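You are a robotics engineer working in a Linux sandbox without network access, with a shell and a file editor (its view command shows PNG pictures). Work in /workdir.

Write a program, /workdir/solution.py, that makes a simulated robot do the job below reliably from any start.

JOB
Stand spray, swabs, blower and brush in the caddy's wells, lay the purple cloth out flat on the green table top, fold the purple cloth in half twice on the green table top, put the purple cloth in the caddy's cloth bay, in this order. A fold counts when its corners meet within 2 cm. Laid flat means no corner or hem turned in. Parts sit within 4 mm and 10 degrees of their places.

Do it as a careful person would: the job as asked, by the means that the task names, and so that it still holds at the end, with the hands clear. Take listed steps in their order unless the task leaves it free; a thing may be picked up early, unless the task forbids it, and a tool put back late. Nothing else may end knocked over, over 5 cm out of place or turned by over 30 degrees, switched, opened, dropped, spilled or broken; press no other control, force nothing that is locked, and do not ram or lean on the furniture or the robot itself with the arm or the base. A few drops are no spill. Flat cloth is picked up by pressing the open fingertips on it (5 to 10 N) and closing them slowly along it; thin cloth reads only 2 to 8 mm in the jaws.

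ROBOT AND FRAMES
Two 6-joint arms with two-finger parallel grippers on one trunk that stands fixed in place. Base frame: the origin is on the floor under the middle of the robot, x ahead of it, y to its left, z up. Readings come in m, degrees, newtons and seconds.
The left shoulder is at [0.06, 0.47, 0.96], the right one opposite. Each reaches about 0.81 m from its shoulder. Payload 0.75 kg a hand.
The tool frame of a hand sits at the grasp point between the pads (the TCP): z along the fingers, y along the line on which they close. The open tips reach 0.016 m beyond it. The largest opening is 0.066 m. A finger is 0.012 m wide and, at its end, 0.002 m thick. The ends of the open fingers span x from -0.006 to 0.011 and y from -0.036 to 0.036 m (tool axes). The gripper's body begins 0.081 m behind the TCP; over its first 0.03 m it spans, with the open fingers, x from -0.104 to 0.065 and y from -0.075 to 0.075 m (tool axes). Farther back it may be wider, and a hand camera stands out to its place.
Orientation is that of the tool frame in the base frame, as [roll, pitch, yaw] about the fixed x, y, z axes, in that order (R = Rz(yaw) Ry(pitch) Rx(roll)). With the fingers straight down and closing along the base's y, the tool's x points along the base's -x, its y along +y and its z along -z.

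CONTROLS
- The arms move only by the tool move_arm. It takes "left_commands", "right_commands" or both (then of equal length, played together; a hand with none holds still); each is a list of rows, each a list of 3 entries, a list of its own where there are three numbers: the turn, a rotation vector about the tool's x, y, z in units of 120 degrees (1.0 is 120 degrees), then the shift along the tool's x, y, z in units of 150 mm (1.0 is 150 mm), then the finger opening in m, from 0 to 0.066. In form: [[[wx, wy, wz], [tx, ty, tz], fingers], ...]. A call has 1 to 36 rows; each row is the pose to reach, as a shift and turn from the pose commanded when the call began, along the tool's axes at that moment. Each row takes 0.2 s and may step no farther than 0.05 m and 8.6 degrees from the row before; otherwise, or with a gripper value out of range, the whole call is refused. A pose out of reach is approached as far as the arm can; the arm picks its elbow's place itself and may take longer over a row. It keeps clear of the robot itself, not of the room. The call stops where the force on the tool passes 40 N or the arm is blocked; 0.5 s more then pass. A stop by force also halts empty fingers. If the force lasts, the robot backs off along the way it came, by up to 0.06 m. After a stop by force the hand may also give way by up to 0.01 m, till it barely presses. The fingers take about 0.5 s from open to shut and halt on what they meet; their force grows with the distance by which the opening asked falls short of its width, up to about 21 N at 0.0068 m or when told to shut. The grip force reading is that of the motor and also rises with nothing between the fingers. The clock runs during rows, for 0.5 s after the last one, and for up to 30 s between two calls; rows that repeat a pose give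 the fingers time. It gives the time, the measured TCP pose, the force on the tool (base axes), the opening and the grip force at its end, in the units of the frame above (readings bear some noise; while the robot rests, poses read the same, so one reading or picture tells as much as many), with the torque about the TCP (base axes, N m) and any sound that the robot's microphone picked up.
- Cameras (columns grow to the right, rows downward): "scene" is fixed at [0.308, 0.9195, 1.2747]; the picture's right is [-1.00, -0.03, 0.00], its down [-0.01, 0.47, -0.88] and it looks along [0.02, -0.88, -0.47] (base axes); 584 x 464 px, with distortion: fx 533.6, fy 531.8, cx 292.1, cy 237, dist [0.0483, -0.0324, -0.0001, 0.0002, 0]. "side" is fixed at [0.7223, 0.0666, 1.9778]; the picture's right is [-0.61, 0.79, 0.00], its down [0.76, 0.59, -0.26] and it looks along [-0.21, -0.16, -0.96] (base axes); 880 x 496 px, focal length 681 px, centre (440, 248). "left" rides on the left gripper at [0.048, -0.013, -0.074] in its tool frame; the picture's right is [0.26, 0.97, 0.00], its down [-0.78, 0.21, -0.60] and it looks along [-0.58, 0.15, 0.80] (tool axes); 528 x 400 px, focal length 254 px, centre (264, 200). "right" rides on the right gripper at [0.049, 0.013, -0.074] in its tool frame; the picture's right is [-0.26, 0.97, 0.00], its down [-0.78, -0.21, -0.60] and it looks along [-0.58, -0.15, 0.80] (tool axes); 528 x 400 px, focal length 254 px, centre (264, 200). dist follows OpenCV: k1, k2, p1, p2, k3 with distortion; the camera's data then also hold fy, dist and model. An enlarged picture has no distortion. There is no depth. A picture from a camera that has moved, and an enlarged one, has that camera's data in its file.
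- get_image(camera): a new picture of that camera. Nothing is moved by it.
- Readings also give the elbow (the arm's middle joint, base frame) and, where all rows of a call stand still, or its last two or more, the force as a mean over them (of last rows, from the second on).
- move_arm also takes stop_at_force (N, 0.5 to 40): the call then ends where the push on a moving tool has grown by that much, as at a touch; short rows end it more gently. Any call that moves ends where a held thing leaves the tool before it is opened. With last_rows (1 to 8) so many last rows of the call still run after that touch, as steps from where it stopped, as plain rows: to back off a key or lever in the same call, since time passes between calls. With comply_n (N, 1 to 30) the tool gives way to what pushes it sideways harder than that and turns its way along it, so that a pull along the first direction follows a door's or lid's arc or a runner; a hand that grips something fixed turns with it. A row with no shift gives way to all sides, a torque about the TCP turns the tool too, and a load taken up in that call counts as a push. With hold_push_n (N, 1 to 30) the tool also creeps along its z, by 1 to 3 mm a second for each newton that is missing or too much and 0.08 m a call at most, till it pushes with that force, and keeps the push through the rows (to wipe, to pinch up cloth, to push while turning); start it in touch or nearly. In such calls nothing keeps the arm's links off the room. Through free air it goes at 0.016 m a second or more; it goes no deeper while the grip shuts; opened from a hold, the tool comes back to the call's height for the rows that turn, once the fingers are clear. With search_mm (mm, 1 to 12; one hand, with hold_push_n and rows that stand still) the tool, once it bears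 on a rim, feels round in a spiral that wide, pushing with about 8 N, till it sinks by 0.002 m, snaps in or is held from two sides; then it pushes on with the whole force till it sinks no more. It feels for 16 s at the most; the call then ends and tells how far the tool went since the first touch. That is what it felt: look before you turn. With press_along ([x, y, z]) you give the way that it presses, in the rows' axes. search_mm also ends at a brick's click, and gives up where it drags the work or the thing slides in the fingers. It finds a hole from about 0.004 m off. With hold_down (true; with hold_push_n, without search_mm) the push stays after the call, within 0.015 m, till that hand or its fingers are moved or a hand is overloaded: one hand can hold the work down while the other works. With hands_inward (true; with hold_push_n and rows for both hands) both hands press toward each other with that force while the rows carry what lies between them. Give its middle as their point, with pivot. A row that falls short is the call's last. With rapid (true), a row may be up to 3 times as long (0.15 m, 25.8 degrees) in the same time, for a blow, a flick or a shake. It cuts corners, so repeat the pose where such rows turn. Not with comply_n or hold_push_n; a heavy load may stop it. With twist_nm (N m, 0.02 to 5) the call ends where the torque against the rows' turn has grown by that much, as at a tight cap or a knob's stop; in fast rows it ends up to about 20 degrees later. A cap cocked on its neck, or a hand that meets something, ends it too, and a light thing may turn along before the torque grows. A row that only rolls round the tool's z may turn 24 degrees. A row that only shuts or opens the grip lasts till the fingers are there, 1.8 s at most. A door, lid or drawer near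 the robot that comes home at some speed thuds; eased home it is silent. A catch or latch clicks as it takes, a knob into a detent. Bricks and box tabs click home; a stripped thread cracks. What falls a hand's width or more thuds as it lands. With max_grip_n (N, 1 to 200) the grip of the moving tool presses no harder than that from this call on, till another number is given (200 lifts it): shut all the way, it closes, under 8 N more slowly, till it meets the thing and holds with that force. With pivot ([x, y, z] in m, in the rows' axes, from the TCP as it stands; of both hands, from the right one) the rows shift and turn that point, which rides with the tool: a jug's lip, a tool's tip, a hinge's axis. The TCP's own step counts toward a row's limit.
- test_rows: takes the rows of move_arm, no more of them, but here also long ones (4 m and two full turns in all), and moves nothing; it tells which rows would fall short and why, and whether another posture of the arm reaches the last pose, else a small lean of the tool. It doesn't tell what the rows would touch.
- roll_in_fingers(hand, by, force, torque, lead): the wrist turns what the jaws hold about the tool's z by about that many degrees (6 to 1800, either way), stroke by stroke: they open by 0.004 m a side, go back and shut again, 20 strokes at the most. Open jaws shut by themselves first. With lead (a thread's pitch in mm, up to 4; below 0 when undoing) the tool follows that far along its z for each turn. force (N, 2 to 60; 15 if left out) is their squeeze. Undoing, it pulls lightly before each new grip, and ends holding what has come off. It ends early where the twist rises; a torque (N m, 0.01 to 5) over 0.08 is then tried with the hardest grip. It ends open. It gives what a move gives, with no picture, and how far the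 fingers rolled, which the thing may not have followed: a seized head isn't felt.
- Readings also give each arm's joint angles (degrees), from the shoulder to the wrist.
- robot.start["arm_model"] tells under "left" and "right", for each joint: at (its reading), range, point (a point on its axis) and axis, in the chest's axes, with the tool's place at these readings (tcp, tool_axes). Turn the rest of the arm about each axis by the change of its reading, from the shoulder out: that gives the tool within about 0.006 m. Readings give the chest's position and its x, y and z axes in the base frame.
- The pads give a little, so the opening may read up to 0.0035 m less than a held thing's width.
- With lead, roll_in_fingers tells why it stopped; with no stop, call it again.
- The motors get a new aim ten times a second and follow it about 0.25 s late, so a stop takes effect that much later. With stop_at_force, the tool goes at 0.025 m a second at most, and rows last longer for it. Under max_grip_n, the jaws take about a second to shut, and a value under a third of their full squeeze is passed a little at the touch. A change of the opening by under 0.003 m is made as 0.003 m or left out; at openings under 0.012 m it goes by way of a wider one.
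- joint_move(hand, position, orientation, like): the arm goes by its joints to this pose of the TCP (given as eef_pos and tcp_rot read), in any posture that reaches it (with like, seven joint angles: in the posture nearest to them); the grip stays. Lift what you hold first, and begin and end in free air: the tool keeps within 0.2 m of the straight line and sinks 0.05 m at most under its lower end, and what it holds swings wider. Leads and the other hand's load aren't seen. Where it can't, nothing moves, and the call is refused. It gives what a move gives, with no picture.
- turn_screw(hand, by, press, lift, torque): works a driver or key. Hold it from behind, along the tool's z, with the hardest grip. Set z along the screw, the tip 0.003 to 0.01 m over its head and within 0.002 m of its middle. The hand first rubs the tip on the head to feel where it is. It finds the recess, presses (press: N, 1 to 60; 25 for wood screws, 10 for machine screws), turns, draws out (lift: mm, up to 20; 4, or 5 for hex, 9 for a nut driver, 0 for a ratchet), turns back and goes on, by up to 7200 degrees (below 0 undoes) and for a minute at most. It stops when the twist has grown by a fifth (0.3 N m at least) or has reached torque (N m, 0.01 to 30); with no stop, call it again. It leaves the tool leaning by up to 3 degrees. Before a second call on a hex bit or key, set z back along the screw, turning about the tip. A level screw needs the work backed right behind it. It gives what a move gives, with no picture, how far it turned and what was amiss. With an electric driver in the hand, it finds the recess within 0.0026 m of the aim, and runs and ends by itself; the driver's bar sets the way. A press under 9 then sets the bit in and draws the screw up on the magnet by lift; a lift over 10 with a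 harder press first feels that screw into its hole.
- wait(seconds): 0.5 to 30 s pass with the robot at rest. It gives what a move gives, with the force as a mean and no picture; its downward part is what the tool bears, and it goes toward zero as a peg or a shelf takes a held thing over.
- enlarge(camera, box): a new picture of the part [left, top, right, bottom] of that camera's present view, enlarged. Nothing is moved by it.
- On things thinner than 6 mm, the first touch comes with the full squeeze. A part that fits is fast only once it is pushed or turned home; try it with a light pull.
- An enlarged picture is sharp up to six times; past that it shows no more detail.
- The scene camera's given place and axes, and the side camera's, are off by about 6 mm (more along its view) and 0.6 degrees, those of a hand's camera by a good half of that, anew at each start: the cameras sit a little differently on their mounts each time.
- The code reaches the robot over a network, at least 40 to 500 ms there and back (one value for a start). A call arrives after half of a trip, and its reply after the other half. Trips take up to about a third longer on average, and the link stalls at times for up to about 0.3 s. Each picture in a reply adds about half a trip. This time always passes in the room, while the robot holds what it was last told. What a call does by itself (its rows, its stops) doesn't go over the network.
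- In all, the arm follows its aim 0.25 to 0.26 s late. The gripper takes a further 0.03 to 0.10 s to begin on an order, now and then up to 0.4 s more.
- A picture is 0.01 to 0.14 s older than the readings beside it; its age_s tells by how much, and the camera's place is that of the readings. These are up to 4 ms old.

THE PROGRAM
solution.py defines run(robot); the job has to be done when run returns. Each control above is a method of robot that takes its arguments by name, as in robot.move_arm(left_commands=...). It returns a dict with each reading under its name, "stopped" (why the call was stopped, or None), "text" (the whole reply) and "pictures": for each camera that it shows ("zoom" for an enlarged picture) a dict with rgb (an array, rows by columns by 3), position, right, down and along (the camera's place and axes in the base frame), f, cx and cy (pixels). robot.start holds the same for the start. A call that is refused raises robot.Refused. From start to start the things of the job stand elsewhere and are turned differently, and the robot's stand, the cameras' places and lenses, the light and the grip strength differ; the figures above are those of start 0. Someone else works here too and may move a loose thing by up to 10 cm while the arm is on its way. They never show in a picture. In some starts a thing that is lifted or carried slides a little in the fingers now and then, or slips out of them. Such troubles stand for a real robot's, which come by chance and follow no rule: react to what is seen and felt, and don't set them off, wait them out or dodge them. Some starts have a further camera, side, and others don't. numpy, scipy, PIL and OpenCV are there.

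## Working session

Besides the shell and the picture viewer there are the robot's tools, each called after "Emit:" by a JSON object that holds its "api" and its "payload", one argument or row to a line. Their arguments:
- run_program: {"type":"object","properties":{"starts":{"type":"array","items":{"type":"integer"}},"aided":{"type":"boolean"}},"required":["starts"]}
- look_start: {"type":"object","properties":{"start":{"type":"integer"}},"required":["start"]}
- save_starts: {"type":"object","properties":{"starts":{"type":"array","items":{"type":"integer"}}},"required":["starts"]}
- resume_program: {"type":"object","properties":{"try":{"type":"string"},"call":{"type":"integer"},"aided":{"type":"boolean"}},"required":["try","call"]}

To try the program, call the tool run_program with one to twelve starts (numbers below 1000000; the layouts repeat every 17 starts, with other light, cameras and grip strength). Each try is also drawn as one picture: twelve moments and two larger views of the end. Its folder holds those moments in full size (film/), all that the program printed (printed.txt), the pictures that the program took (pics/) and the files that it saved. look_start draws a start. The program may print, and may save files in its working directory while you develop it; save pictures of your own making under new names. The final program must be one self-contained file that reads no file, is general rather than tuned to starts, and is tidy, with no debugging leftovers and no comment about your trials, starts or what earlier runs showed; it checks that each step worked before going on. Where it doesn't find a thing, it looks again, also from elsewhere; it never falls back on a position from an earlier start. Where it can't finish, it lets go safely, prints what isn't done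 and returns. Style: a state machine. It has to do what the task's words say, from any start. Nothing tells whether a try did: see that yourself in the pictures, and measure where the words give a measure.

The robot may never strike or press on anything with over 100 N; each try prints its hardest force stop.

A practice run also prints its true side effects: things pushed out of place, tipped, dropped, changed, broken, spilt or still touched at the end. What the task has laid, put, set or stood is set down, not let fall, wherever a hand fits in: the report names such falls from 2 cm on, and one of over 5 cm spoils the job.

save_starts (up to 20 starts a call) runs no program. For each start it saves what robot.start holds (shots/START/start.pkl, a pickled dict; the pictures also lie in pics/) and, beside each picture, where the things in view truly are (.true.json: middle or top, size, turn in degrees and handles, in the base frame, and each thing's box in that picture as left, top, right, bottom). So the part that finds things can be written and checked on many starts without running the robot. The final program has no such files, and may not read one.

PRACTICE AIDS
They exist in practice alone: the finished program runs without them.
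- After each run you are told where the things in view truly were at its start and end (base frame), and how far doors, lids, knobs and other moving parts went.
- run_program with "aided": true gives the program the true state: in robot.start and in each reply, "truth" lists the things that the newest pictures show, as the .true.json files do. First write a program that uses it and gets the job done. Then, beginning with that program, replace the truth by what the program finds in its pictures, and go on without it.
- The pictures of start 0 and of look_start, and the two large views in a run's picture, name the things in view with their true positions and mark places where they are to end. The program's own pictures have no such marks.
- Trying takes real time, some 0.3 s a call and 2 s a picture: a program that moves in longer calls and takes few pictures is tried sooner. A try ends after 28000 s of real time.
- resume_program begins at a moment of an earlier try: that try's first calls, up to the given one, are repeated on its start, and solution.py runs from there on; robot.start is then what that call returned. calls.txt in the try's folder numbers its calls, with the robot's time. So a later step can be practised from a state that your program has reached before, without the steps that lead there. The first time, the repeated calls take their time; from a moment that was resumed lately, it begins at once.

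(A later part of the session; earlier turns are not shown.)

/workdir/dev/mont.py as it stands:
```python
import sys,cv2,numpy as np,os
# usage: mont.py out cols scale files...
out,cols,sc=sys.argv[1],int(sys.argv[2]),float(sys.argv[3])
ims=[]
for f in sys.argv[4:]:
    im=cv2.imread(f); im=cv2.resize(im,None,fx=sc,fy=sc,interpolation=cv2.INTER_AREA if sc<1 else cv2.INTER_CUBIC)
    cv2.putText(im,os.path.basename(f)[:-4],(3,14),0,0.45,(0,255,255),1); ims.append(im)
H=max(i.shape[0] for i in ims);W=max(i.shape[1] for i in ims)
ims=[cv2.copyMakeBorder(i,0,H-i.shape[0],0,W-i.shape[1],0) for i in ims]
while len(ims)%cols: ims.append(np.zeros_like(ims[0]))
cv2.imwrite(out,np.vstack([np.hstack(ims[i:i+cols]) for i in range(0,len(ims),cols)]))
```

```bash
cd /workdir; cat src/b_caddy.py; python dev/sp.py $(cd runs; ls -d 093_start*) | cut -c1-260 | head -120
```

```text
# ------------------------------------------------------------------ the caddy and the table

TABLE_Z = 0.74
FINGER_CORNERS = np.array([[0.008, -0.0333, 0.016], [0.008, 0.0333, 0.016]])


def rounded_outline(half_x, half_y, radius, step):
    """Points and outward normals of a rectangle with round corners."""
    points, normals = [], []
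    for k, corner in enumerate([(1, 1), (-1, 1), (-1, -1), (1, -1)]):
        for angle in (15, 45, 75):
            normals.append(direction(90 * k + angle))
            points.append(np.multiply(corner, [half_x - radius, half_y - radius]) + radius * normals[-1])
    for side in (-1, 1):
        for y in np.arange(radius + 0.002 - half_y, half_y - radius, step):
            points.append([side * half_x, y])
            normals.append([side, 0])
        for x in np.arange(radius + 0.002 - half_x, half_x - radius, step):
            points.append([x, side * half_y])
            normals.append([0, side])
    return np.array(points), np.array(normals, float)


def top_view(views, masks, xs, ys, z):
    """The mean of the views' masks on a level grid, and how many views see each cell."""
    grid = np.stack(np.broadcast_arrays(xs[None], ys[:, None], z), -1)
    total = seen = 0
    for view, mask in zip(views, masks):
        total = total + view.sample(mask * ~view.hidden, grid)
        seen = seen + view.sample(~view.hidden, grid)
    return total / np.maximum(seen, 0.5), seen


class Caddy:
    """The yellow tray. Its frame lies on the table under its middle, y toward the wells."""

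    HALF = (0.105, 0.17)
    RIM_Z, INSERT_Z, FLOOR_Z = 0.026, 0.022, 0.004
    WALL, DIVIDER_Y, FILLET = 0.0042, 0.0425, 0.009
    WELL_Y = 0.1345
    WELLS = {"spray": (0.0759, 0.0181), "swabs": (0.0269, 0.0232),
             "blower": (-0.0289, 0.015), "brush": (-0.0788, 0.012)}
    BAY, BAY_HALF = (0.0, -0.064), 0.101

    def __init__(self, x, y, yaw):
        self.place = np.array([x, y, yaw])
        self.pose = Pose([x, y, TABLE_Z], turn(UP * yaw))

    def well(self, name, z=INSERT_Z):
        return self.pose.point([self.WELLS[name][0], self.WELL_Y, z])

    def beyond_bay(self, places):
        """How far outside the bay's walls the places lie."""
        return abs(self.pose.local(np.c_[places, np.zeros(len(places))])[:, :2] - self.BAY).max(1) - self.BAY_HALF

    def gap(self, points):
        """How far the points keep from the tray; the bay is hollow."""
        local = self.pose.local(points)
        outside = np.linalg.norm(np.maximum(abs(local) - [*self.HALF, self.RIM_Z], 0), axis=1)
        wall = (self.BAY_HALF - abs(local[:, :2] - self.BAY)).min(1)
        inside = np.minimum(local[:, 2] - self.FLOOR_Z, np.hypot(wall, np.maximum(local[:, 2] - self.RIM_Z, 0)))
        return np.where(wall > 0, inside, outside).min()

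    @classmethod
    def search(cls, views):
        """Finds the caddy roughly, anywhere before the robot."""
        cell = 0.005
        xs, ys = np.arange(-0.05, 1.1, cell), np.arange(-0.9, 0.9, cell)
        yellow = top_view(views, [is_yellow(v.rgb) for v in views], xs, ys, TABLE_Z + 0.02)[0]
        green = top_view(views, [is_green(v.rgb) for v in views], xs, ys, TABLE_Z + 0.02)[0]
        span = np.arange(-45, 46) * cell
        a, b = np.meshgrid(span, span)
        best = (0.0, None)
        for yaw in np.radians(np.arange(0, 360, 4)):
            u, v = a * np.cos(yaw) + b * np.sin(yaw), b * np.cos(yaw) - a * np.sin(yaw)
            inside = (abs(u) < cls.HALF[0]) & (abs(v) < cls.HALF[1])
            around = (abs(u) < cls.HALF[0] + 0.03) & (abs(v) < cls.HALF[1] + 0.03)
            dark = (abs(u) < cls.HALF[0] - cls.WALL) & (v > cls.DIVIDER_Y) & (v < cls.HALF[1] - cls.WALL)
            score = (cv2.matchTemplate(yellow, np.float32(2 * (inside & ~dark) - 1 * around), cv2.TM_CCORR)
                     + cv2.matchTemplate(green, np.float32(1 * around - 2 * inside), cv2.TM_CCORR))
            j, i = np.unravel_index(score.argmax(), score.shape)
            if score[j, i] > best[0]:
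                best = (score[j, i], (xs[i + 45], ys[j + 45], np.radians(wrap(np.degrees(yaw)))))
        return cls(*best[1]) if best[0] * cell ** 2 > 0.018 else None

    def outline(self, eye, wells):
        """Its edges as seen from `eye`, in its own frame: points, ways to the yellow side, weights."""
        eye = self.pose.local(eye)
        step = 0.006 if eye[2] > 0.2 else 0.002
        p, n = rounded_outline(*self.HALF, 0.012, step)
        out = ((eye[:2] - p) * n).sum(1)
        foot, slant = out > 0, np.hypot(out, eye[2])
        inset = np.where(foot, self.FILLET * (1 - eye[2] / slant), 0)
        parts = [(np.c_[p - n * inset[:, None], np.where(foot, self.FILLET * (1 - out / slant), self.RIM_Z)],
                  -n, np.where(foot, 0.3, 1.0))]
        p, n = rounded_outline(self.HALF[0] - self.WALL, self.HALF[1] - self.WALL, 0.008, step)
        x = np.arange(-0.09, 0.091, step)
        beyond = p[:, 1] > self.DIVIDER_Y + 0.005
        p, n = np.r_[p[beyond], np.c_[x, 0 * x + self.DIVIDER_Y]], np.r_[n[beyond], np.c_[0 * x, 0 * x - 1]]
        wall_seen = ((eye[:2] - p) * n).sum(1) < 0
        parts.append((np.c_[p, np.where(wall_seen, self.INSERT_Z, self.RIM_Z)], n, np.full(len(p), 0.7)))
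        n = direction(np.arange(0, 360, 3000 * step)).T
        for name in wells:
            x, radius = self.WELLS[name]
            parts.append((np.c_[[x, self.WELL_Y] + radius * n, np.full(len(n), self.INSERT_Z)], -n, np.ones(len(n))))
        return [np.concatenate(part) for part in zip(*parts)]

    def sighting(self, view, reach, wells):
        """Finds the caddy's edges in a view. Returns a function of a view and a caddy: their misses."""
        f = view.rgb.astype(np.float32)
        feature = f[..., 0] - f[..., 2]
        if reach > 2:
            feature = 400 * np.clip(feature / (f.sum(2) + 5), -0.02, 0.26)
        local, way, weight = self.outline(view.pose.p, wells)
        way = np.c_[way, 0 * weight] @ self.pose.R.T
        probes = Probes(view, self.pose.point(local), np.cross(UP, way), way, reach)
        found, pixels = probes.edges(probes.slope(feature), 4)
        local, weight, pixels, normals = local[found], weight[found], pixels[found], probes.normals[found]
        return lambda v, caddy: weight * ((v.project(caddy.pose.point(local)) - pixels) * normals).sum(1)

    def align(self, view, wells, rough=True):
        """Moves the view's camera until the caddy's edges fit. Returns the view and the misses, or None."""
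        view, x = view.nudged(self.rough_fit(view)) if rough else view, np.zeros(6)
        stages = [(14, 0.004), (9, 0.006), (5, 0.01), (3, 0.02), (1.5, 0.02)]
        for reach, slack in stages if rough else stages[1:]:
            misses = self.sighting(view.nudged(x), reach, wells)
            if len(misses(view, self)) < 50:
                return None
            x = least_squares(lambda y: np.r_[misses(view.nudged(y), self), y[:3] / slack], x, loss="soft_l1",
                              f_scale=reach / 7, x_scale=0.01, max_nfev=25).x
        return (view.nudged(x), misses) if np.median(abs(misses(view.nudged(x), self))) < 0.4 else None

    def refit(self, view, wells):
        """The caddy shifted on the table until its edges fit the view, or None."""
        caddy, stiffness = self, np.array([100, 100, 60])
        for reach in (12, 7, 4, 2):
            misses = caddy.sighting(view, reach, wells)
            if len(misses(view, caddy)) < 25:
                return None
            caddy = Caddy(*least_squares(lambda x: np.r_[misses(view, Caddy(*x)), stiffness * (x - self.place)],
                                         caddy.place, loss="soft_l1", f_scale=reach / 6, x_scale=0.01).x)
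        return caddy if np.median(abs(misses(view, caddy))) < 1.0 else None

    def rough_fit(self, view):
        """The shift and turn of the camera that bring the caddy's colours onto the caddy."""
        cell = 0.004
        u, v = np.meshgrid(np.arange(-58, 59) * cell, np.arange(-74, 75) * cell)
        grid = np.stack([u, v, 0 * u + 0.02], -1)
        u, v = u[24:-24, 24:-24], v[24:-24, 24:-24]
        inside = (abs(u) < self.HALF[0]) & (abs(v) < self.HALF[1])
        dark = (abs(u) < self.HALF[0] - self.WALL) & (v > self.DIVIDER_Y) & (v < self.HALF[1] - self.WALL)
        colours = ((is_yellow(view.rgb), inside & ~dark), (is_green(view.rgb), ~inside))
        middle, best = self.pose.point([0, 0, 0.02]), (-np.inf, None)
        for yaw in range(-12, 13, 3):
            eye = view.placed(Pose(middle + spin(yaw) @ (view.pose.p - middle), spin(yaw) @ view.pose.R))
            score = sum(cv2.matchTemplate(eye.sample(mask, self.pose.point(grid)), np.float32(2 * pattern - 1),
                                          cv2.TM_CCORR) for mask, pattern in colours)
            j, i = np.unravel_index(score.argmax(), score.shape)
            if score[j, i] > best[0]:
                seen = self.pose.point([(i - 24) * cell, (j - 24) * cell, 0.02])
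                aim = swing(seen - eye.pose.p, middle - eye.pose.p) @ spin(yaw)
                best = (score[j, i], np.r_[eye.pose.p - view.pose.p, rotvec_of(aim)])
        return best[1]


def finger_pixels(views):
    """Where the open fingers show: what stays dark in pictures taken from many places."""
    brightest = np.percentile([cv2.GaussianBlur(v.rgb.max(2), (0, 0), 0.7) for v in views], 85, axis=0)
    dark = cv2.morphologyEx(np.uint8(brightest < 0.5 * np.median(brightest[:100])), cv2.MORPH_OPEN, np.ones((2, 2)))
    labels, count = ndimage.label(dark)
    sizes = ndimage.sum(dark, labels, np.arange(count + 1))
    return sizes[labels] > 2000


def finger_corners(arm, view, fingers):
    """The pixels of the two fingertips' nearer corners."""
    rows, columns = np.nonzero(fingers)
    pixels, corners = np.c_[columns, rows], []
    for corner in FINGER_CORNERS:
        nominal = view.placed(arm.mount).project(corner)
        near = pixels[np.linalg.norm(pixels - nominal, axis=1) < 45]
        inward = -np.sign(corner[1]) * (1.0 if corner[1] * arm.mount.p[1] > 0 else 0.5)
        corners.append(near[np.argmax(near @ [inward, -1])] if len(near) else nominal)
    return np.array(corners, float)


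def calibrate(arms, caddy, sightings, corners):
    """Fits both arms' errors and the caddy's place to all sightings of the caddy and of the fingertips."""
    size = len(Arm.SPREAD)
    ends = {name: slice(3 + size * i, 3 + size * (i + 1)) for i, name in enumerate(arms)}

    def misses(x):
        tray, parts = Caddy(*(caddy.place + 0.01 * x[:3])), [x[3:], 0.05 * x[:3]]
        for view, miss in sightings:
            errors = x[ends[view.arm.name]] * Arm.SPREAD
            e = miss(view.placed(view.arm.camera(view.q, view.read, errors)), tray)
            parts.append(0.8 * e / (1 + (e / 0.6) ** 2) ** 0.25)
        for name, (view, pixels) in corners.items():
            errors = x[ends[name]] * Arm.SPREAD
            mounted = view.placed(arms[name].mount @ Pose(errors[10:13], turn(errors[13:16])))
            parts.append((mounted.project(FINGER_CORNERS) - pixels).ravel() / 1.5)
        return np.concatenate(parts)

    x = np.concatenate([np.zeros(3)] + [arm.errors / Arm.SPREAD for arm in arms.values()])
    x = least_squares(misses, x, method="lm", max_nfev=25 * len(x)).x
    for name, arm in arms.items():
        arm.errors = x[ends[name]] * Arm.SPREAD
    return Caddy(*(caddy.place + 0.01 * x[:3]))


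def is_table(view):
    """The pixels that are green even after the picture's colour cast is taken out."""
    r, g, _, _ = shares(view.rgb * (view.balance / view.balance.mean()))
    return is_green(view.rgb) & (g - r > 0.065)


class Table:
    """The green top as a box in x and y; walls may stand at its edges."""

    def __init__(self, views, caddy):
        cell = 0.004
        xs, ys = np.arange(0.0, 1.2, cell), np.arange(-1.0, 0.8, cell)
        green = top_view(views, [is_table(view) for view in views], xs, ys, TABLE_Z)[0] > 0.45
        labels, count = ndimage.label(ndimage.binary_opening(green, iterations=2))
        if not count:
            raise Trouble("the green table top was not found")
        green = labels == np.bincount(labels[labels > 0]).argmax()
        columns = np.nonzero(green.sum(0) > 0.3 * green.sum(0).max())[0]
        rows = np.nonzero(green.sum(1) > 0.3 * green.sum(1).max())[0]
        self.low = np.array([xs[columns[0]], ys[rows[0]]])
        self.high = np.array([xs[columns[-1]], ys[rows[-1]]])

    def inset(self, points):
        """How far inside the edges the points lie."""
        xy = np.asarray(points)[..., :2]
        return np.minimum(xy - self.low, self.high - xy).min(-1)
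17 [00 .24/.25] sh [01 .26/.27] #3+1#2+0 LAY [05 .89/.86] sh [06 .90/.88] #0+3#3+6 LAY [10 .92/.9] sh [11 .92/.9] sh [12 .92/.89] sm [13 .92/.89P] #1+2#0+1 LAY [17 1.00/.97] FOLD [21 .51/.5] FOLD [25 .32/.32] sh [26 .36/.36] sh [27 .38/.38] #0+3#2+3 LAY [31 .7
18 [00 .23/.24] sh [01 .24/.25] #3+5#2+3 LAY [05 .90/.87] #0+4#3+9 LAY [09 1.00/.96] sm [10 1.00/.96] #1+3#0+3 LAY [14 1.01/.97] sm [15 1.00/.96] #2+4#1+3 LAY [19 1.01/.98] FOLD [23 .51/.5] FOLD [27 .26/.26] STOW [31 .27/.26] FETCH [32 .28/.29] sh [33 .32/.33]
19 [00 .17/.19] sh [01 .18/.21] #3+22#2+6 LAY [05 .80/.78] sh [06 .80/.78] sh [07 .81/.8] #0+6#1+8 LAYo [11 .85/.81] sh [12 .85/.82] #3+7#0+59 LAY [16 .87/.84] sh [17 .87/.85] #2+6#3+4 LAY [21 .97/.94] sm [22 .96/.93] sh [23 .97/.95] #1+5#2+7 LAY [27 .98/.95] 
20 
21 [00 .19/.21] sh [01 .19/.21] #3+3#2+7 LAY [05 .95/.92] sh [06 .96/.93] sm [07 .96/.93] #0+8#3+7 LAY [11 1.01/.98] sm [12 1.01/.98] sh [13 1.00/.98] FOLD [17 .51/.5] FOLD [21 .32/.31] sh [22 .32/.33] sh [23 .33/.33] #0+140#3+45 LAY [27 .54/.54] sh [28 .59/.6
22 [00 .20/.22] sh [01 .23/.24] #0+6#3+59 LAYo [05 .32/.34] sh [06 .47/.48] sh [07 .58/.57] sh [08 .56/.55] #0+44#1+140 LAYo [12 .56/.56] sh [13 .58/.56] #3+22#0+83 LAYo [17 .69/.67] #2+6#3+30 LAY [21 .88/.85] sh [22 .90/.88] sm [23 .90/.88] #1+6#2+5 LAY [27 .
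23 [00 .20/.21] sh [01 .22/.24] #0+1#3+70 LAYo [05 .60/.59] #1+3#0+7 LAY [09 .98/.95] sm sm [10 .97/.94] sm [11 .97/.93] #2+1#1+3 LAY [15 .97/.95] sm sm sm [16 .96/.94] #3+3#2+20 LAY [20 .99/.96] FOLD [24 .51/.5] FOLD [28 .26/.26] sh [29 .26/.27] #3+50#0+128 L
25 [00 .23/.27] sh [01 .26/.28] #0+6#3+58 !the right hand got no hold of the cloth! !the cloth is not to be seen! !the cloth is not to be seen! !the cloth is not to be seen! !the cloth is not to be seen! !the cloth is not to be seen! !the cloth is not to be se
27 [00 .17/.19] sh [01 .19/.21] #3+3#2+2 LAY [05 .90/.86] #0+1#3+60 LAY [09 .82/.79] #1+1#0+24 LAY [13 .96/.93] sm sm [14 .95/.91] sh [15 .97/.93] sm [16 .97/.93] sm [17 .96/.92] #2+1#1+22 LAY [21 .96/.92] sm [22 .95/.92] #3+2#2+1 LAY [26 1.01/.97] FOLD [30 .5
29 [00 .22/.24] sh [01 .25/.26] #0+7#3+34 LAYo [05 .46/.48] sh [06 .70/.69] sh [07 .78/.76] #1+10#0+32 [08 .22/.23] sh [09 .23/.25] sh [10 .29/.3] sh [11 .27/.27] #1+87#3+110 LAY [15 .42/.43] #2+9#1+27 LAY [19 .80/.78] sh [20 .82/.79] #3+8#2+10 !the cloth was 
30 [00 .20/.22] sh [01 .23/.24] #0+1#2+32 LAYo [05 .64/.63] sh [06 .69/.67] sh [07 .82/.8] #1+2#0+1 LAY [11 .98/.96] FOLD [15 .50/.49] FOLD [19 .28/.28] sh [20 .29/.3] #1+52#3+0 LAYo [24 .32/.34] sh [25 .52/.53] sh [26 .63/.62] sh [27 .64/.62] sh [28 .64/.62] 
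31 [00 .25/.26] sh [01 .29/.3] #0+4#3+85 LAY [05 .71/.7] #1+4#0+3 LAY [09 .88/.85] sm sm sm [10 .88/.85] #2+19#1+26 LAY [14 .93/.9] #3+12#2+39 LAY [18 .96/.93] sh [19 .99/.96] FOLD [23 .51/.49] FOLD [27 .24/.24] STOW [31 .24/.24] CHECK_WELLS FETCH [32 .23/.24]
```

```bash
cd /workdir/runs/093_start25; grep -n "" log.txt | sed -n '/^[0-9]*:inspect/,$p' | head -50 | cut -c1-240; sed -n 232,258p calls.txt | cut -c1-260; ls | head -50
```

```text
128:inspect  call 194 t 246.7 real 7.6
129:   scan d000 area 0.23  open 0.27 [[636, -182, 1], [602, -266, 1], [592, -413, 1], [698, -300, 2]]
130:spread  call 205 t 267.9 real 8.1
131:   pair #0+6 q0.01 #3+54 q0.00 False
132:   shift [-0.1933  0.1467 15.    ]
133:inspect  call 211 t 284.8 real 9.1
134:   scan d001 area 0.26  open 0.28 [[408, -44, 1], [400, -135, 0], [444, -287, 1], [502, -142, 2]]
135:spread  call 218 t 295.3 real 9.3
136:   pair #0+6 q0.05 #3+58 q0.01 True
137:   pinch left [ 0.408 -0.081] yaw 95 lean 35 0.002
138:   !! move_arm stopped in row 2 (right hand): the held thing left the tool; the commanded pose is now the measured one []
139:   pinch right [ 0.52  -0.119] yaw 65 lean 30 0.0
140:   pinch right [ 0.52  -0.119] yaw 65 lean 30 0.0
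141:   pinch right [ 0.52  -0.119] yaw 65 lean 30 0.0
142:trouble: the right hand got no hold of the cloth
143:recover  call 243 t 341.8 real 11.3
144:inspect  call 250 t 357.6 real 12.3
145:   !! unwind left [ 47.  56.  56. 148.  16.   4.]
146:trouble: the cloth is not to be seen
147:recover  call 264 t 377.1 real 13.2
148:inspect  call 264 t 377.1 real 13.2
149:trouble: the cloth is not to be seen
150:recover  call 275 t 386.1 real 13.6
151:inspect  call 275 t 386.1 real 13.6
152:trouble: the cloth is not to be seen
153:recover  call 286 t 395.4 real 14.0
154:inspect  call 286 t 395.4 real 14.0
155:trouble: the cloth is not to be seen
156:recover  call 297 t 404.5 real 14.4
157:inspect  call 297 t 404.5 real 14.4
158:trouble: the cloth is not to be seen
159:recover  call 308 t 413.5 real 14.8
160:inspect  call 308 t 413.5 real 14.8
161:trouble: the cloth is not to be seen
162:recover  call 319 t 422.6 real 15.2
163:inspect  call 319 t 422.6 real 15.2
164:trouble: the cloth is not to be seen
165:recover  call 330 t 431.8 real 15.7
166:inspect  call 330 t 431.8 real 15.7
167:trouble: the cloth is not to be seen
168:recover  call 341 t 440.8 real 16.4
169:inspect  call 341 t 440.8 real 16.4
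170:trouble: the cloth is not to be seen
171:recover  call 352 t 450.0 real 17.3
172:inspect  call 352 t 450.0 real 17.3
173:trouble: the cloth is not to be seen
174:recover  call 363 t 459.1 real 18.1
175:inspect  call 363 t 459.1 real 18.1
176:trouble: the cloth is not to be seen
177:recover  call 374 t 468.3 real 18.9
232 326.1 s move_arm
233 327.1 s move_arm
234 328.3 s move_arm
235 330.1 s move_arm
236 332.3 s move_arm
237 333.2 s move_arm
238 334.5 s move_arm
239 335.7 s move_arm
240 337.1 s move_arm
241 338.9 s move_arm
242 340.9 s move_arm
243 341.8 s move_arm
244 342.8 s move_arm
245 344.4 s move_arm
246 345.8 s move_arm
247 348.8 s move_arm
248 354.5 s move_arm
249 355.9 s move_arm
250 357.6 s move_arm
251 358.6 s move_arm
252 361.8 s joint_move
253 363.8 s move_arm
254 370.1 s move_arm
255 370.2 s get_image
256 371.9 s move_arm
257 371.9 s get_image
258 373.2 s move_arm
calls.txt
d000_scan.png
d001_scan.png
film
film.png
log.txt
pics
printed.txt
solution.py
state.pkl
v001_survey.pkl
v002_survey.pkl
v003_survey.pkl
v004_survey.pkl
v005_survey.pkl
v006_survey.pkl
v007_survey.pkl
v008_survey.pkl
v009_survey.pkl
v010_survey.pkl
v011_survey.pkl
v012_survey.pkl
v013_survey.pkl
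v014_survey.pkl
v015_survey.pkl
v016_survey.pkl
v017_survey.pkl
v018_survey.pkl
v019_notice.pkl
v020_notice.pkl
v021_notice.pkl
v022_notice.pkl
v023_around.pkl
v024_around.pkl
v025_held.pkl
v026_held.pkl
v027_held.pkl
v028_held.pkl
v029_held.pkl
v030_held.pkl
v031_held.pkl
v032_held.pkl
v033_seated.pkl
v034_notice.pkl
v035_around.pkl
v036_around.pkl
v037_held.pkl
v038_held.pkl
v039_held.pkl
v040_held.pkl
```

```bash
cd /workdir; cat src/c_survey.py
```

```text
# ------------------------------------------------------------------ getting to know the place

# points on the outside of a gripper, tool frame
HAND_BODY = np.array([[x, y, z] for x, y, z in
                      [(0.065, 0.0, -0.075), (0.03, 0.075, -0.081), (0.03, -0.075, -0.081), (-0.04, 0.075, -0.081),
                       (-0.04, -0.075, -0.081), (-0.104, 0.03, -0.081), (-0.104, -0.03, -0.081),
                       (-0.14, 0.03, -0.14), (-0.14, -0.03, -0.14), (-0.11, 0.0, -0.2), (0.04, 0.0, -0.14),
                       (0.04, 0.0, -0.2)]])


@functools.lru_cache(64)
def hand_skin(opening):
    """Points all over the fingers and the lower side of a gripper, tool frame."""
    back = np.linspace(0, 0.097, 9)
    fingers = [np.c_[x, side * y, 0.016 - back] for side in (-1, 1)
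               for x in (-0.006 - 0.15 * back, 0.011 + 0.15 * back)
               for y in (opening / 2 + 0 * back, opening / 2 + 0.003 + 0.36 * back)]
    rail = [(x, y, -0.081) for x in np.linspace(-0.04, 0.03, 5) for y in np.linspace(-0.075, 0.075, 11)]
    bracket = [(x, y, -0.081) for x in np.linspace(-0.104, -0.055, 4) for y in np.linspace(-0.03, 0.03, 5)]
    camera = [(x, y, -0.068) for x in (0.04, 0.055, 0.068) for y in np.linspace(-0.036, 0.036, 5)]
    return np.concatenate(fingers + [rail, bracket, camera, HAND_BODY])


class Site:
    """What is known of the place, and the free moves within it."""

    SAFE_Z = TABLE_Z + 0.19
    STAND_X, STAND_Z = 0.18, 0.833      # the front and the top of the plate that the arms stand on

    def __init__(self, rig):
        self.rig, self.arms = rig, rig.arms
        self.caddy = self.table = None
        self.plain = {hand: View(rig.start["pictures"][hand]) for hand in HANDS}
        self.fingers = {}
        self.views = []
        self.things = {}
        self.balance = {hand: np.ones(3, np.float32) for hand in HANDS}

    def look(self, hand, around=None):
        """A picture from the hand, enlarged to the given points if there are any."""
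        arm = self.arms[hand]
        box = None
        if around is not None:
            pixels = self.plain[hand].placed(arm.camera(arm.q, arm.read @ arm.mount)).project(around)
            size = np.array(self.plain[hand].rgb.shape[1::-1])
            half = np.clip((np.ptp(pixels, axis=0) / size).max(), 0.2, 1.0) * size / 2
            middle = np.clip((pixels.min(0) + pixels.max(0)) / 2, half, size - half)
            box = np.r_[middle - half, middle + half]
        view = self.rig.look(hand, box)
        view.balance = self.balance[hand]
        if hand in self.fingers:
            fingers = np.uint8(self.fingers[hand])
            if view.width < OPEN - 0.003:
                cv2.fillConvexPoly(fingers, cv2.convexHull(cv2.findNonZero(fingers)), 1)
            scale = view.f / self.plain[hand].f
            shift = view.centre - scale * self.plain[hand].centre
            view.hidden = cv2.warpAffine(fingers, np.c_[scale * np.eye(2), shift],
                                         view.rgb.shape[1::-1], flags=cv2.INTER_NEAREST) > 0
        return view

    def clear_of_walls(self, pose, gap=0.015):
        body = pose.point(HAND_BODY)
        if self.table is None:
            return body[:, 0].max() < self.caddy.pose.p[0] + 0.22
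        return body[:, 0].max() < self.table.high[0] - gap and body[:, 1].min() > self.table.low[1] + gap

    def clear_of_stand(self, pose, opening, gap=0.01):
        body = pose.point(hand_skin(opening))
        return bool(np.all((body[:, 0] > self.STAND_X + gap) | (body[:, 2] > self.STAND_Z + gap)))

    def reaches(self, hand, pose, margin):
        """Whether the arm gets to the pose, with the back of its elbow off the side wall."""
        q = self.arms[hand].posture(pose, margin)
        if q is None or self.table is None:
            return q is not None
        joints = self.arms[hand].chain(q)[1]
        return joints[2, 1] - 0.11 * unit((joints[4] - joints[2])[:2])[1] > self.table.low[1] + 0.02

    def allows(self, hand, *poses, opening=OPEN, margin=3.0):
        return all(self.clear_of_walls(pose) and self.clear_of_stand(pose, opening) and self.reaches(hand, pose, margin)
                   for pose in poses)

    def room(self, points, but=None):
        """How far the points keep from the caddy and from the things."""
        local = self.caddy.pose.local(points)
        tray = np.linalg.norm(np.maximum(abs(local) - [*Caddy.HALF, Caddy.INSERT_Z], 0), axis=1).min()
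        return min([tray] + [thing.gap(points) for name, thing in self.things.items() if name != but])

    def move(self, hand, *poses, **options):
        stopped = self.rig.go(hand, *poses, **options)
        if stopped:
            raise Trouble(f"the {hand} hand was stopped on its way ({stopped})")
        arm = self.arms[hand]
        if norm(arm.read.p - arm.aim.p) > 0.035:
            arm.aim = arm.read
            raise Trouble(f"the {hand} hand did not get where it was sent")

    def unwind(self, hand):
        """Raises a hand whose wrist has flipped over, and turns the wrist back."""
        arm = self.arms[hand]
        if abs(arm.q[3]) > np.radians(100) or arm.q[4] < 0:
            DEV.show("   !! unwind", hand, np.degrees(arm.q).round())  # DEV
            rises = np.arange(0.03, self.SAFE_Z + 0.08 - arm.pose.tip[2], 0.03)
            if len(rises):
                self.rig.send({hand: [(arm.drawn_in(arm.aim.shifted(by * UP)), arm.opening) for by in rises]})
            bearing = arm.bearing(arm.pose.p)
            self.rig.unwind(hand, tip_pose(at(arm.shoulder[:2] + 0.42 * direction(bearing), TABLE_Z + 0.32), hand_axes(bearing)))

    def travel(self, hand, pose, opening=None, height=SAFE_Z, step=0.045):
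        """Goes to the pose, by way of a safe height."""
        self.unwind(hand)
        arm, here = self.arms[hand], self.rig.aimed(hand)
        way = []
        if norm(here.tip[:2] - pose.tip[:2]) > 0.03:
            for end in (here, pose):
                if end.tip[2] < height - 0.01:
                    way.append(arm.drawn_in(end.shifted(UP * (height - end.tip[2]))))
        self.move(hand, *way, pose, opening=opening, step=step)

    def park(self, hand):
        tip = [0.33, 0.44 * np.sign(self.arms[hand].shoulder[1]), TABLE_Z + 0.3]
        if norm(self.arms[hand].pose.tip - tip) > 0.03:
            self.travel(hand, tip_pose(tip, hand_axes(0)), opening=OPEN)

    def use(self, hand):
        """Gets the other hand out of this one's way."""
        self.park("left" if hand == "right" else "right")

    def viewpoint(self, hand, target, yaw, lean, distance):
        """A pose from which the hand's camera shows the target beyond the fingertips."""
        axes = hand_axes(yaw, lean)
        line = unit([-0.3, 0.0, 1.0])
        return Pose(target - axes @ (self.arms[hand].mount.p + distance * line), axes)

    def survey(self):
        """Finds caddy and table, and learns from the caddy how far off the arms' readings are."""
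        self.caddy = self.find_caddy()
        sightings, corners = [], {}
        for hand in HANDS:
            self.use(hand)
            views = []
            for pose in self.caddy_viewpoints(hand):
                self.travel(hand, pose)
                views.append(self.look(hand))
            fingers = finger_pixels(views)
            self.fingers[hand] = ndimage.binary_dilation(fingers, iterations=3)
            corners[hand] = (views[0], finger_corners(self.arms[hand], views[0], fingers))
            green = np.median(np.concatenate([view.rgb[is_green(view.rgb)] for view in views]), axis=0)
            self.balance[hand] = np.float32(TABLE_TINT / green)
            for view in views:
                view.hidden, view.balance = self.fingers[hand], self.balance[hand]
            if hand == "left":
                self.caddy = Caddy.search(views) or self.caddy
            fits = [fit for fit in (self.caddy.align(v, Caddy.WELLS) for v in views) if fit]
            if len(fits) < 4:
                raise Trouble(f"the {hand} camera did not see the caddy well")
            sightings += fits
            self.views += views
        self.caddy = calibrate(self.arms, self.caddy, sightings, corners)
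        self.refresh_views()
        fits = [fit for fit in (self.caddy.align(v, Caddy.WELLS, rough=False) for v in self.views) if fit]
        self.caddy = calibrate(self.arms, self.caddy, fits, corners)
        self.refresh_views()
        DEV.show("calib", len(sightings), len(fits), self.caddy.place)  # DEV
        DEV.show("calib miss", np.array([np.median(abs(m(v.placed(v.arm.camera(v.q, v.read)), self.caddy))) for v, m in fits]))  # DEV
        for tip, yaw in (([0.3, -0.25, 0.36], 10), ([0.3, -0.38, 0.36], -40)):
            self.travel("right", tip_pose(np.add(tip, UP * TABLE_Z), hand_axes(yaw)))
            self.views.append(self.look("right"))
        self.table = Table(self.views, self.caddy)
        [DEV.view("survey", v) for v in self.views]  # DEV
        DEV.show("table", self.table.low, self.table.high)  # DEV

    def refresh_views(self):
        for view in self.views:
            view.pose = view.arm.camera(view.q, view.read)

    def find_caddy(self):
        caddy = Caddy.search(list(self.plain.values()))
        if caddy is None:
            for hand in HANDS:
                self.park(hand)
            height, width = self.rig.start["pictures"]["scene"]["rgb"].shape[:2]
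            caddy = Caddy.search([self.rig.look("scene", (0, 0, width, height))])
        if caddy is None:
            raise Trouble("the caddy was not found")
        return caddy

    def caddy_viewpoints(self, hand):
        """Poses from which the hand sees the caddy, as different from each other as they can be."""
        arm, poses = self.arms[hand], []
        target = self.caddy.pose.p
        for swing in range(-80, 81, 20):
            for lean in (-15, 0, 15, 30, 45):
                for distance in (0.29, 0.35, 0.42, 0.5):
                    pose = self.viewpoint(hand, target, arm.bearing(target) + swing, lean, distance)
                    if (pose.tip[2] > self.SAFE_Z - 0.02 and pose.p[0] > 0.27 and abs(pose.p[1]) < 0.4
                            and pose.p[1] * np.sign(arm.shoulder[1]) > -0.12 and self.allows(hand, pose)):
                        poses.append(pose)
        if len(poses) < 5:
            raise Trouble(f"the {hand} hand cannot get a view of the caddy")
        angles = np.array([arm.solve(pose) for pose in poses]) * [2, 2, 2, 1.5, 1.5, 0.7]
        chosen = [int(np.argmax(np.linalg.norm(angles - angles.mean(0), axis=1)))]
        while len(chosen) < min(8, len(poses)):
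            chosen.append(int(np.linalg.norm(angles[:, None] - angles[chosen], axis=2).min(1).argmax()))
        return [poses[i] for i in sorted(chosen)]
```

```bash
cd /workdir; cat src/a_core.py | sed -n 60,459p
```

```text
def turn(rotvec):
    return cv2.Rodrigues(np.asarray(rotvec, float).reshape(3))[0]


def rotvec_of(matrix):
    return Rotation.from_matrix(matrix).as_rotvec()


def swing(a, b):
    """The least turn that takes direction a to direction b."""
    return turn(unit(np.cross(a, b)) * np.arccos(np.clip(unit(a) @ unit(b), -1, 1)))


def spin(degrees):
    return turn(UP * np.radians(degrees))


def hand_axes(yaw, lean=0.0, toward=None):
    """Fingers down, the camera facing `yaw`; then the fingers lean by `lean` toward a heading."""
    way = direction(yaw if toward is None else toward)
    return turn(np.radians(lean) * np.array([way[1], -way[0], 0.0])) @ spin(yaw) @ FINGERS_DOWN


def lean_and_yaw(axes):
    """Splits a hand's orientation into its lean (a level rotation vector) and its yaw."""
    lean = unit(np.cross(-UP, axes[:, 2])) * np.arccos(np.clip(-axes[2, 2], -1, 1))
    return lean, heading((turn(-lean) @ axes @ FINGERS_DOWN)[:, 0])


def steeper(axes, most):
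    """The axes, leaning by no more than so many degrees."""
    lean, yaw = lean_and_yaw(axes)
    return turn(unit(lean) * min(norm(lean), np.radians(most))) @ hand_axes(yaw)


class Pose:
    def __init__(self, p, R):
        self.p, self.R = np.array(p, float), np.array(R, float)

    def __matmul__(self, other):
        return Pose(self.p + self.R @ other.p, self.R @ other.R)

    def inverse(self):
        return Pose(-self.R.T @ self.p, self.R.T)

    def point(self, local):
        return self.p + np.asarray(local) @ self.R.T

    def local(self, point):
        return (np.asarray(point) - self.p) @ self.R

    def shifted(self, by):
        return Pose(self.p + by, self.R)

    @property
    def tip(self):
        return self.point(TIP)


def tip_pose(tip, axes):
    return Pose(np.asarray(tip) - axes @ TIP, axes)


class View:
    """A picture with the pose of the camera that took it."""

    def __init__(self, picture):
        self.rgb = np.asarray(picture["rgb"])
        u, _, v = np.linalg.svd(np.array([picture[k] for k in ("right", "down", "along")], float).T)
        self.pose = Pose(picture["position"], u @ v)
        self.f = float(picture["f"])
        self.centre = np.array([picture["cx"], picture["cy"]]) - 0.5
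        self.hidden = np.zeros(self.rgb.shape[:2], bool)
        self.paints = None

    def placed(self, pose):
        other = copy.copy(self)
        other.pose = pose
        return other

    def nudged(self, x):
        return self.placed(Pose(self.pose.p + x[:3], turn(x[3:6]) @ self.pose.R))

    def project(self, points):
        d = self.pose.local(points)
        return self.centre + self.f * d[..., :2] / np.maximum(d[..., 2:], 1e-3)

    def rays(self, pixels):
        d = (np.asarray(pixels, float) - self.centre) / self.f
        return np.concatenate([d, np.ones(d.shape[:-1] + (1,))], -1) @ self.pose.R.T

    def on_plane(self, pixels, z):
        d = self.rays(pixels)
        return self.pose.p + d * (z - self.pose.p[2]) / np.minimum(d[..., 2:], -1e-3)

    def sample(self, image, points, outside=0.0):
        q = np.clip(self.project(points), -1e4, 1e4).astype(np.float32)
        return cv2.remap(np.asarray(image, np.float32), q[..., 0], q[..., 1], cv2.INTER_LINEAR,
                         borderValue=outside)


def shares(rgb, blur=0.8):
    """The red, green and blue share of every pixel, and its brightness."""
    f = cv2.GaussianBlur(rgb.astype(np.float32), (0, 0), blur)
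    total = f.sum(2) + 9
    return (f[..., 0] + 3) / total, (f[..., 1] + 3) / total, (f[..., 2] + 3) / total, f.max(2)


def is_green(rgb):
    r, g, b, _ = shares(rgb)
    return (g - r > 0.035) & (g - b > 0.015)


def is_yellow(rgb):
    r, g, b, _ = shares(rgb)
    return (r - b > 0.16) & (g > 0.6 * r) & (r > g) & (g - b > 0.1)


class Probes:
    """Short lines in a picture, across the points of a model's outline."""

    def __init__(self, view, points, tangents, inward, reach):
        self.q = view.project(points)
        self.t = view.project(points + 1e-4 * tangents) - self.q
        self.t /= np.maximum(np.linalg.norm(self.t, axis=1, keepdims=True), 1e-9)
        n = np.c_[-self.t[:, 1], self.t[:, 0]]
        self.normals = n * np.sign(((view.project(points + 1e-4 * inward) - self.q) * n).sum(1))[:, None]
        self.s = np.arange(-reach - 2, reach + 2.01, 0.5)
        self.free = self.read(np.float32(view.hidden), 0, 1).max(1) == 0

    def read(self, image, aside=0, outside=0, way=cv2.INTER_LINEAR):
        where = (self.q + aside * self.t)[:, None] + self.s[:, None] * self.normals[:, None]
        where = np.clip(where, -1e4, 1e4).astype(np.float32)
        return cv2.remap(image, where[..., 0], where[..., 1], way, borderValue=outside)

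    def slope(self, image):
        """How the image rises inward along each line, per pixel."""
        profile = sum(self.read(image, aside) for aside in (-1, 0, 1)) / 3
        return 2 * ndimage.gaussian_filter1d(profile, 1.4, axis=1, order=1)

    def edges(self, strength, least, weight=1.0):
        """Which lines have a peak of strength, and the pixels of these peaks."""
        k, i = np.arange(len(self.q)), np.clip(3 + (strength * weight)[:, 3:-3].argmax(1), 4, len(self.s) - 5)
        a, b, c = strength[k, i - 1], strength[k, i], strength[k, i + 1]
        offset = self.s[i] + 0.5 * np.clip(0.5 * (a - c) / np.minimum(a - 2 * b + c, -1e-6), -1, 1)
        return self.free & (b > least) & (b >= a) & (b >= c), self.q + offset[:, None] * self.normals


# ------------------------------------------------------------------ the arms

class Arm:
    """Kinematics of one arm, with the errors of its joints and of its camera's mount."""

    LENGTH, HAND = 0.601, 0.2
    # one sigma of: six joint offsets, the give of four joints under weight, camera shift and turn
    SPREAD = np.r_[[0.025] * 6, 0.003, 0.005, 0.012, 0.012, [0.004] * 3, [0.006] * 3]

    def __init__(self, name, start):
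        model = start["arm_model"][name]
        self.name = name
        self.moving = [i for i, (low, high) in enumerate(model["range"]) if high > low]
        chest = Pose(start["chest position"], np.eye(3))
        self.axes = np.array([unit(model["axis"][i]) for i in self.moving])
        self.points = chest.point([model["point"][i] for i in self.moving])
        self.rest = np.radians(model["at"])[self.moving]
        self.limits = np.radians(model["range"])[self.moving]
        u, _, v = np.linalg.svd(np.array(model["tool_axes"]).T)
        self.tool = Pose(chest.point(model["tcp"]), u @ v)
        self.shoulder = self.points[1]
        self.errors = np.zeros(len(self.SPREAD))
        self.note(start)
        self.aim = self.read
        self.pressed = False    # after pressing, the command lies some way beyond the aim
        self.opening = OPEN
        self.mount = self.read.inverse() @ View(start["pictures"][name]).pose

    def note(self, reply):
        self.q = np.radians(reply[self.name + "_joint angles"])[self.moving]
        self.read = Pose(reply[self.name + "_eef_pos"],
                         Rotation.from_euler("xyz", reply[self.name + "_tcp_rot"], degrees=True).as_matrix())
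        self.width = reply[self.name + "_gripper_width"]
        self.squeeze = reply[self.name + "_finger_force"]
        self.force = np.array(reply[self.name + "_ft_force"])
        self.torque = reply[self.name + "_ft_torque"] - np.cross(self.read.R @ TIP, self.force)    # about the fingertips

    def chain(self, q):
        """The joints' axes and points and the tool's pose at these angles."""
        R, t, axes, points = np.eye(3), np.zeros(3), [], []
        for axis, point, angle in zip(self.axes, self.points, q - self.rest):
            axes.append(R @ axis)
            points.append(R @ point + t)
            step = turn(axis * angle)
            t, R = t + R @ (point - step @ point), R @ step
        return np.array(axes), np.array(points), Pose(t, R) @ self.tool

    def weight_torques(self, q):
        axes, points, tool = self.chain(q)
        masses = [(0.8, (points[1] + points[2]) / 2, 1), (0.7, (points[2] + points[4]) / 2, 2),
                  (0.8, tool.point([0, 0, -0.12]), 4)]
        return np.array([sum(-9.81 * m * ((c[1] - p[1]) * a[0] - (c[0] - p[0]) * a[1])
                             for m, c, last in masses if j <= last)
                         for j, (a, p) in enumerate(zip(axes, points)) if 1 <= j <= 4])

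    def joint_errors(self, q, errors):
        return errors[:6] + np.r_[0, errors[6:10] * self.weight_torques(q), 0]

    def correction(self, q, errors=None):
        """The motion that takes the tool from where it is read to where it is."""
        errors = self.errors if errors is None else errors
        return self.chain(q + self.joint_errors(q, errors))[2] @ self.chain(q)[2].inverse()

    def camera(self, q, read_camera, errors=None):
        errors = self.errors if errors is None else errors
        return self.correction(q, errors) @ read_camera @ Pose(errors[10:13], turn(errors[13:16]))

    @property
    def pose(self):
        return self.correction(self.q) @ self.read

    def bearing(self, point):
        return heading(np.asarray(point)[:2] - self.shoulder[:2])

    def solve(self, pose, seed=None):
        """The joint readings at which the tool truly has this pose, or None."""
        if seed is None:
            q = self.rest.copy()
            q[0] += np.radians(wrap(self.bearing(pose.p) - self.bearing(self.tool.p))) * self.axes[0, 2]
            yaw = wrap(lean_and_yaw(pose.R)[1] - self.bearing(pose.p))
            q[5] = np.radians(yaw) * np.sign(self.axes[5, 2])
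        else:
            q = seed + self.joint_errors(seed, self.errors)
        for _ in range(40):
            axes, points, tool = self.chain(q)
            miss = np.r_[pose.p - tool.p, 0.2 * rotvec_of(pose.R @ tool.R.T)]
            if norm(miss) < 2e-5:
                return q - self.joint_errors(q, self.errors)
            jacobian = np.c_[np.cross(axes, tool.p - points), 0.2 * axes].T
            step = np.linalg.solve(jacobian.T @ jacobian + 2e-5 * np.eye(6), jacobian.T @ miss)
            q = q + step * min(1.0, 0.4 / norm(step))
        return None

    def spans(self, pose):
        return norm(pose.point([0, 0, -self.HAND]) - self.shoulder) <= self.LENGTH

    def posture(self, pose, margin):
        """The joint readings for a pose if they keep so many degrees from their stops, else None."""
        q = self.solve(pose) if self.spans(pose) else None
        if q is None or self.flips(q):
            return None
        slack = np.radians(margin)
        return q if np.all((q > self.limits[:, 0] + slack) & (q < self.limits[:, 1] - slack)) else None

    @staticmethod
    def flips(q):
        """Whether the wrist is so straight, or its forearm so rolled, that it may flip over."""
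        roll, pitch = np.degrees(q[3:5])
        return abs(roll) > 85 or pitch < 8 + 0.35 * abs(roll)

    def between(self, a, b, share):
        """The pose part of the way from a to b; the wrist never turns through its stops."""
        (lean_a, yaw_a), (lean_b, yaw_b) = lean_and_yaw(a.R), lean_and_yaw(b.R)
        yaw_a = self.bearing(a.p) + wrap(yaw_a - self.bearing(a.p))
        yaw_b = self.bearing(b.p) + wrap(yaw_b - self.bearing(b.p))
        R = turn(lean_a + share * (lean_b - lean_a)) @ spin(yaw_a + share * (yaw_b - yaw_a)) @ FINGERS_DOWN
        return self.drawn_in(tip_pose(a.tip + share * (b.tip - a.tip), R))

    def drawn_in(self, pose):
        """The pose, or the nearest one at the same height that the arm is long enough for."""
        wrist = pose.point([0, 0, -self.HAND]) - self.shoulder
        spare = np.sqrt(max(self.LENGTH ** 2 - wrist[2] ** 2, 0.01)) - norm(wrist[:2])
        return pose.shifted(at(min(spare, 0) * unit(wrist[:2]), 0))

    def steps_needed(self, a, b, step, degrees):
        marks = [self.between(a, b, s).R for s in np.linspace(0, 1, 5)]
        angle = 4 * max(np.degrees(norm(rotvec_of(m.T @ n))) for m, n in zip(marks, marks[1:]))
        return int(np.ceil(max(norm(b.p - a.p) / step, angle / degrees, 1e-6)))


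class Rig:
    """Moves the hands and takes pictures, in true coordinates."""

    def __init__(self, robot):
        self.robot, self.start = robot, robot.start
        self.arms = {name: Arm(name, robot.start) for name in HANDS}
        self.reply = robot.start

    def note(self, reply):
        self.reply = reply
        for arm in self.arms.values():
            arm.note(reply)
        return reply

    def send(self, rows, **options):
        """One call. rows: for each hand a list of (pose as read, finger opening). Returns why it stopped, if it did."""
        commands = {}
        for name, line in rows.items():
            aim = self.arms[name].aim
            commands[name + "_commands"] = [
                [(np.degrees(rotvec_of(aim.R.T @ pose.R)) / 120).tolist(), (aim.local(pose.p) / 0.15).tolist(),
                 float(np.clip(opening, 0, OPEN))] for pose, opening in line]
        try:
            reply = self.note(self.robot.move_arm(**commands, **options))
        except self.robot.Refused as refusal:
            raise Trouble(f"a move was refused ({refusal})")
        stopped = reply["stopped"]
        for name, line in rows.items():
            arm = self.arms[name]
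            arm.aim, arm.opening = line[-1]
            arm.pressed |= "hold_push_n" in options
            if not stopped and not arm.pressed and norm(arm.read.p - arm.aim.p) > 0.045:
                stopped = f"the {name} hand fell short"
                DEV.show("   !! short", arm.read.p, arm.aim.p, reply["text"][:300])  # DEV
        for name in rows if stopped else ():
            self.arms[name].aim = self.arms[name].read
        return stopped

    def follow(self, paths, step=0.04, openings=None, rest=0, **options):
        """Takes the hands through their waypoints together. Returns why it stopped, if it did."""
        pace = 3 if options.get("rapid") else 1
        here = {name: self.aimed(name) for name in paths}
        seeds = {name: self.arms[name].q for name in paths}
        marks = [{name: self.arms[name].aim for name in paths}]
        for leg in zip(*paths.values()):
            goals = dict(zip(paths, leg))
            count = max(self.arms[n].steps_needed(here[n], goals[n], step, 7.5 * pace) for n in paths)
            for i in range(1, count + 1):
                for name in paths:
                    arm = self.arms[name]
                    seeds[name] = arm.solve(arm.between(here[name], goals[name], i / count), seeds[name])
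                    if seeds[name] is None or abs(seeds[name][5]) > arm.limits[5, 1]:
                        raise Trouble(f"the {name} hand's way leads out of its reach")
                poses = {name: self.arms[name].chain(seeds[name])[2] for name in paths}
                marks += self.short_steps(marks[-1], poses, pace)
            here = goals
        marks = marks[1:] + marks[-1:] * rest
        for first in range(0, len(marks), 36):
            stopped = self.send({name: [(mark[name], (openings or {}).get(name, self.arms[name].opening))
                                        for mark in marks[first:first + 36]] for name in paths}, **options)
            if stopped:
                return stopped
        for arm in map(self.arms.get, paths):
            if arm.pressed:
                arm.aim, arm.pressed = arm.read, False
        return None

    @staticmethod
    def short_steps(a, b, pace):
        """Rows from the poses a to the poses b, none longer than a row may be."""
        turns = {name: rotvec_of(b[name].R @ a[name].R.T) for name in a}
        count = 1 + int(max(max(norm(b[n].p - a[n].p) / 0.049, norm(turns[n]) / 0.148) for n in a) / pace)
        return [{name: Pose(a[name].p + share * (b[name].p - a[name].p), turn(share * turns[name]) @ a[name].R)
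                 for name in a} for share in np.arange(1, count + 1) / count]

    def unwind(self, name, pose):
        """Goes by the joints to a pose in free air, in the arm's usual posture."""
        arm = self.arms[name]
        q = arm.solve(pose)
        read, like = arm.chain(q)[2], np.zeros(7)
        like[arm.moving] = np.degrees(q)
        with contextlib.suppress(self.robot.Refused):
            self.note(self.robot.joint_move(hand=name, position=read.p.tolist(), like=like.tolist(),
                                            orientation=Rotation.from_matrix(read.R).as_euler("xyz", True).tolist()))
        arm.aim, arm.pressed = arm.read, False

    def aimed(self, name):
        arm = self.arms[name]
        return arm.correction(arm.q) @ arm.aim

    def go(self, name, *poses, opening=None, **options):
        return self.follow({name: poses}, openings=None if opening is None else {name: opening}, **options)

    def settle(self, name, pose, within=0.002, tries=3):
        """Corrects the hand until it rests at the pose."""
        arm = self.arms[name]
        for _ in range(tries):
            if norm(arm.pose.tip - pose.tip) < within and norm(rotvec_of(arm.pose.R.T @ pose.R)) < 0.012:
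                break
            arm.aim = arm.read
            self.go(name, pose)

    def set_fingers(self, openings, rows=1, **options):
        """Moves only the fingers, evenly over so many rows."""
        lines = {}
        for name, opening in openings.items():
            arm = self.arms[name]
            lines[name] = [(arm.aim, w) for w in np.linspace(arm.opening, opening, rows + 1)[1:]]
        return self.send(lines, **options)

    def look(self, camera, box=None):
        if box is None:
            view = View(self.robot.get_image(camera=camera)["pictures"][camera])
        else:
            view = View(self.robot.enlarge(camera=camera, box=[int(v) for v in box])["pictures"]["zoom"])
        if camera in self.arms:
            arm = self.arms[camera]
            view.arm, view.q, view.read, view.width = arm, arm.q, view.pose, arm.width
            view.pose = arm.camera(arm.q, view.read)
            view.hand = view.pose @ (arm.mount @ Pose(arm.errors[10:13], turn(arm.errors[13:16]))).inverse()
        return view
```

```bash
cd /workdir/runs/093_start25; cat printed.txt | cut -c1-400 | tail -20; ls film; python /workdir/dev/mont.py /tmp/m.png 2 0.8 d000_scan.png d001_scan.png; ls pics | head -150 | tr '\n' ' '
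```

```text
done 4 spread spread recover recover recover recover recover recover recover recover recover recover recover recover recover recover recover recover recover recover recover recover recover recover recover recover recover recover give_up calls 529 real 30
00_0s.png
01_23s.png
02_51s.png
03_86s.png
04_111s.png
05_141s.png
06_181s.png
07_231s.png
08_302s.png
09_416s.png
10_516s.png
11_604s.png
000_left.json 000_left.png 000_right.json 000_right.png 000_scene.json 000_scene.png 000_side.json 000_side.png 004_left.json 004_left.png 006_left.json 006_left.png 008_left.json 008_left.png 011_left.json 011_left.png 013_left.json 013_left.png 015_left.json 015_left.png 018_left.json 018_left.png 020_left.json 020_left.png 024_right.json 024_right.png 026_right.json 026_right.png 029_right.json 029_right.png 031_right.json 031_right.png 033_right.json 033_right.png 035_right.json 035_right.png 038_right.json 038_right.png 040_right.json 040_right.png 043_right.json 043_right.png 045_right.json 045_right.png 049_left.json 049_left.png 051_left.json 051_left.png 054_left.json 054_left.png 056_left.json 056_left.png 059_left.json 059_left.png 061_left.json 061_left.png 063_left.json 063_left.png 066_left.json 066_left.png 068_left.json 068_left.png 070_left.json 070_left.png 073_left.json 073_left.png 075_left.json 075_left.png 077_left.json 077_left.png 080_left.json 080_left.png 086_left.json 086_left.png 089_left.json 089_left.png 091_left.json 091_left.png 093_left.json 093_left.png 096_left.json 096_left.png 098_left.json 098_left.png 100_left.json 100_left.png 103_left.json 103_left.png 105_left.json 105_left.png 108_left.json 108_left.png 110_left.json 110_left.png 112_left.json 112_left.png 115_left.json 115_left.png 121_left.json 121_left.png 123_left.json 123_left.png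 125_left.json 125_left.png 128_left.json 128_left.png 130_left.json 130_left.png 132_left.json 132_left.png 134_left.json 134_left.png 136_left.json 136_left.png 139_left.json 139_left.png 141_left.json 141_left.png 143_left.json 143_left.png 146_left.json 146_left.png 151_left.json 151_left.png 154_left.json 154_left.png 156_left.json 156_left.png 158_left.json 158_left.png 160_left.json 160_left.png 162_left.json 162_left.png 165_left.json 165_left.png 167_left.json 167_left.png 175_left.json 175_left.png 177_left.json 177_left.png 180_left.json 180_left.png 182_left.json 182_left.png 184_left.json 184_left.png 186_left.json 186_left.png 
```

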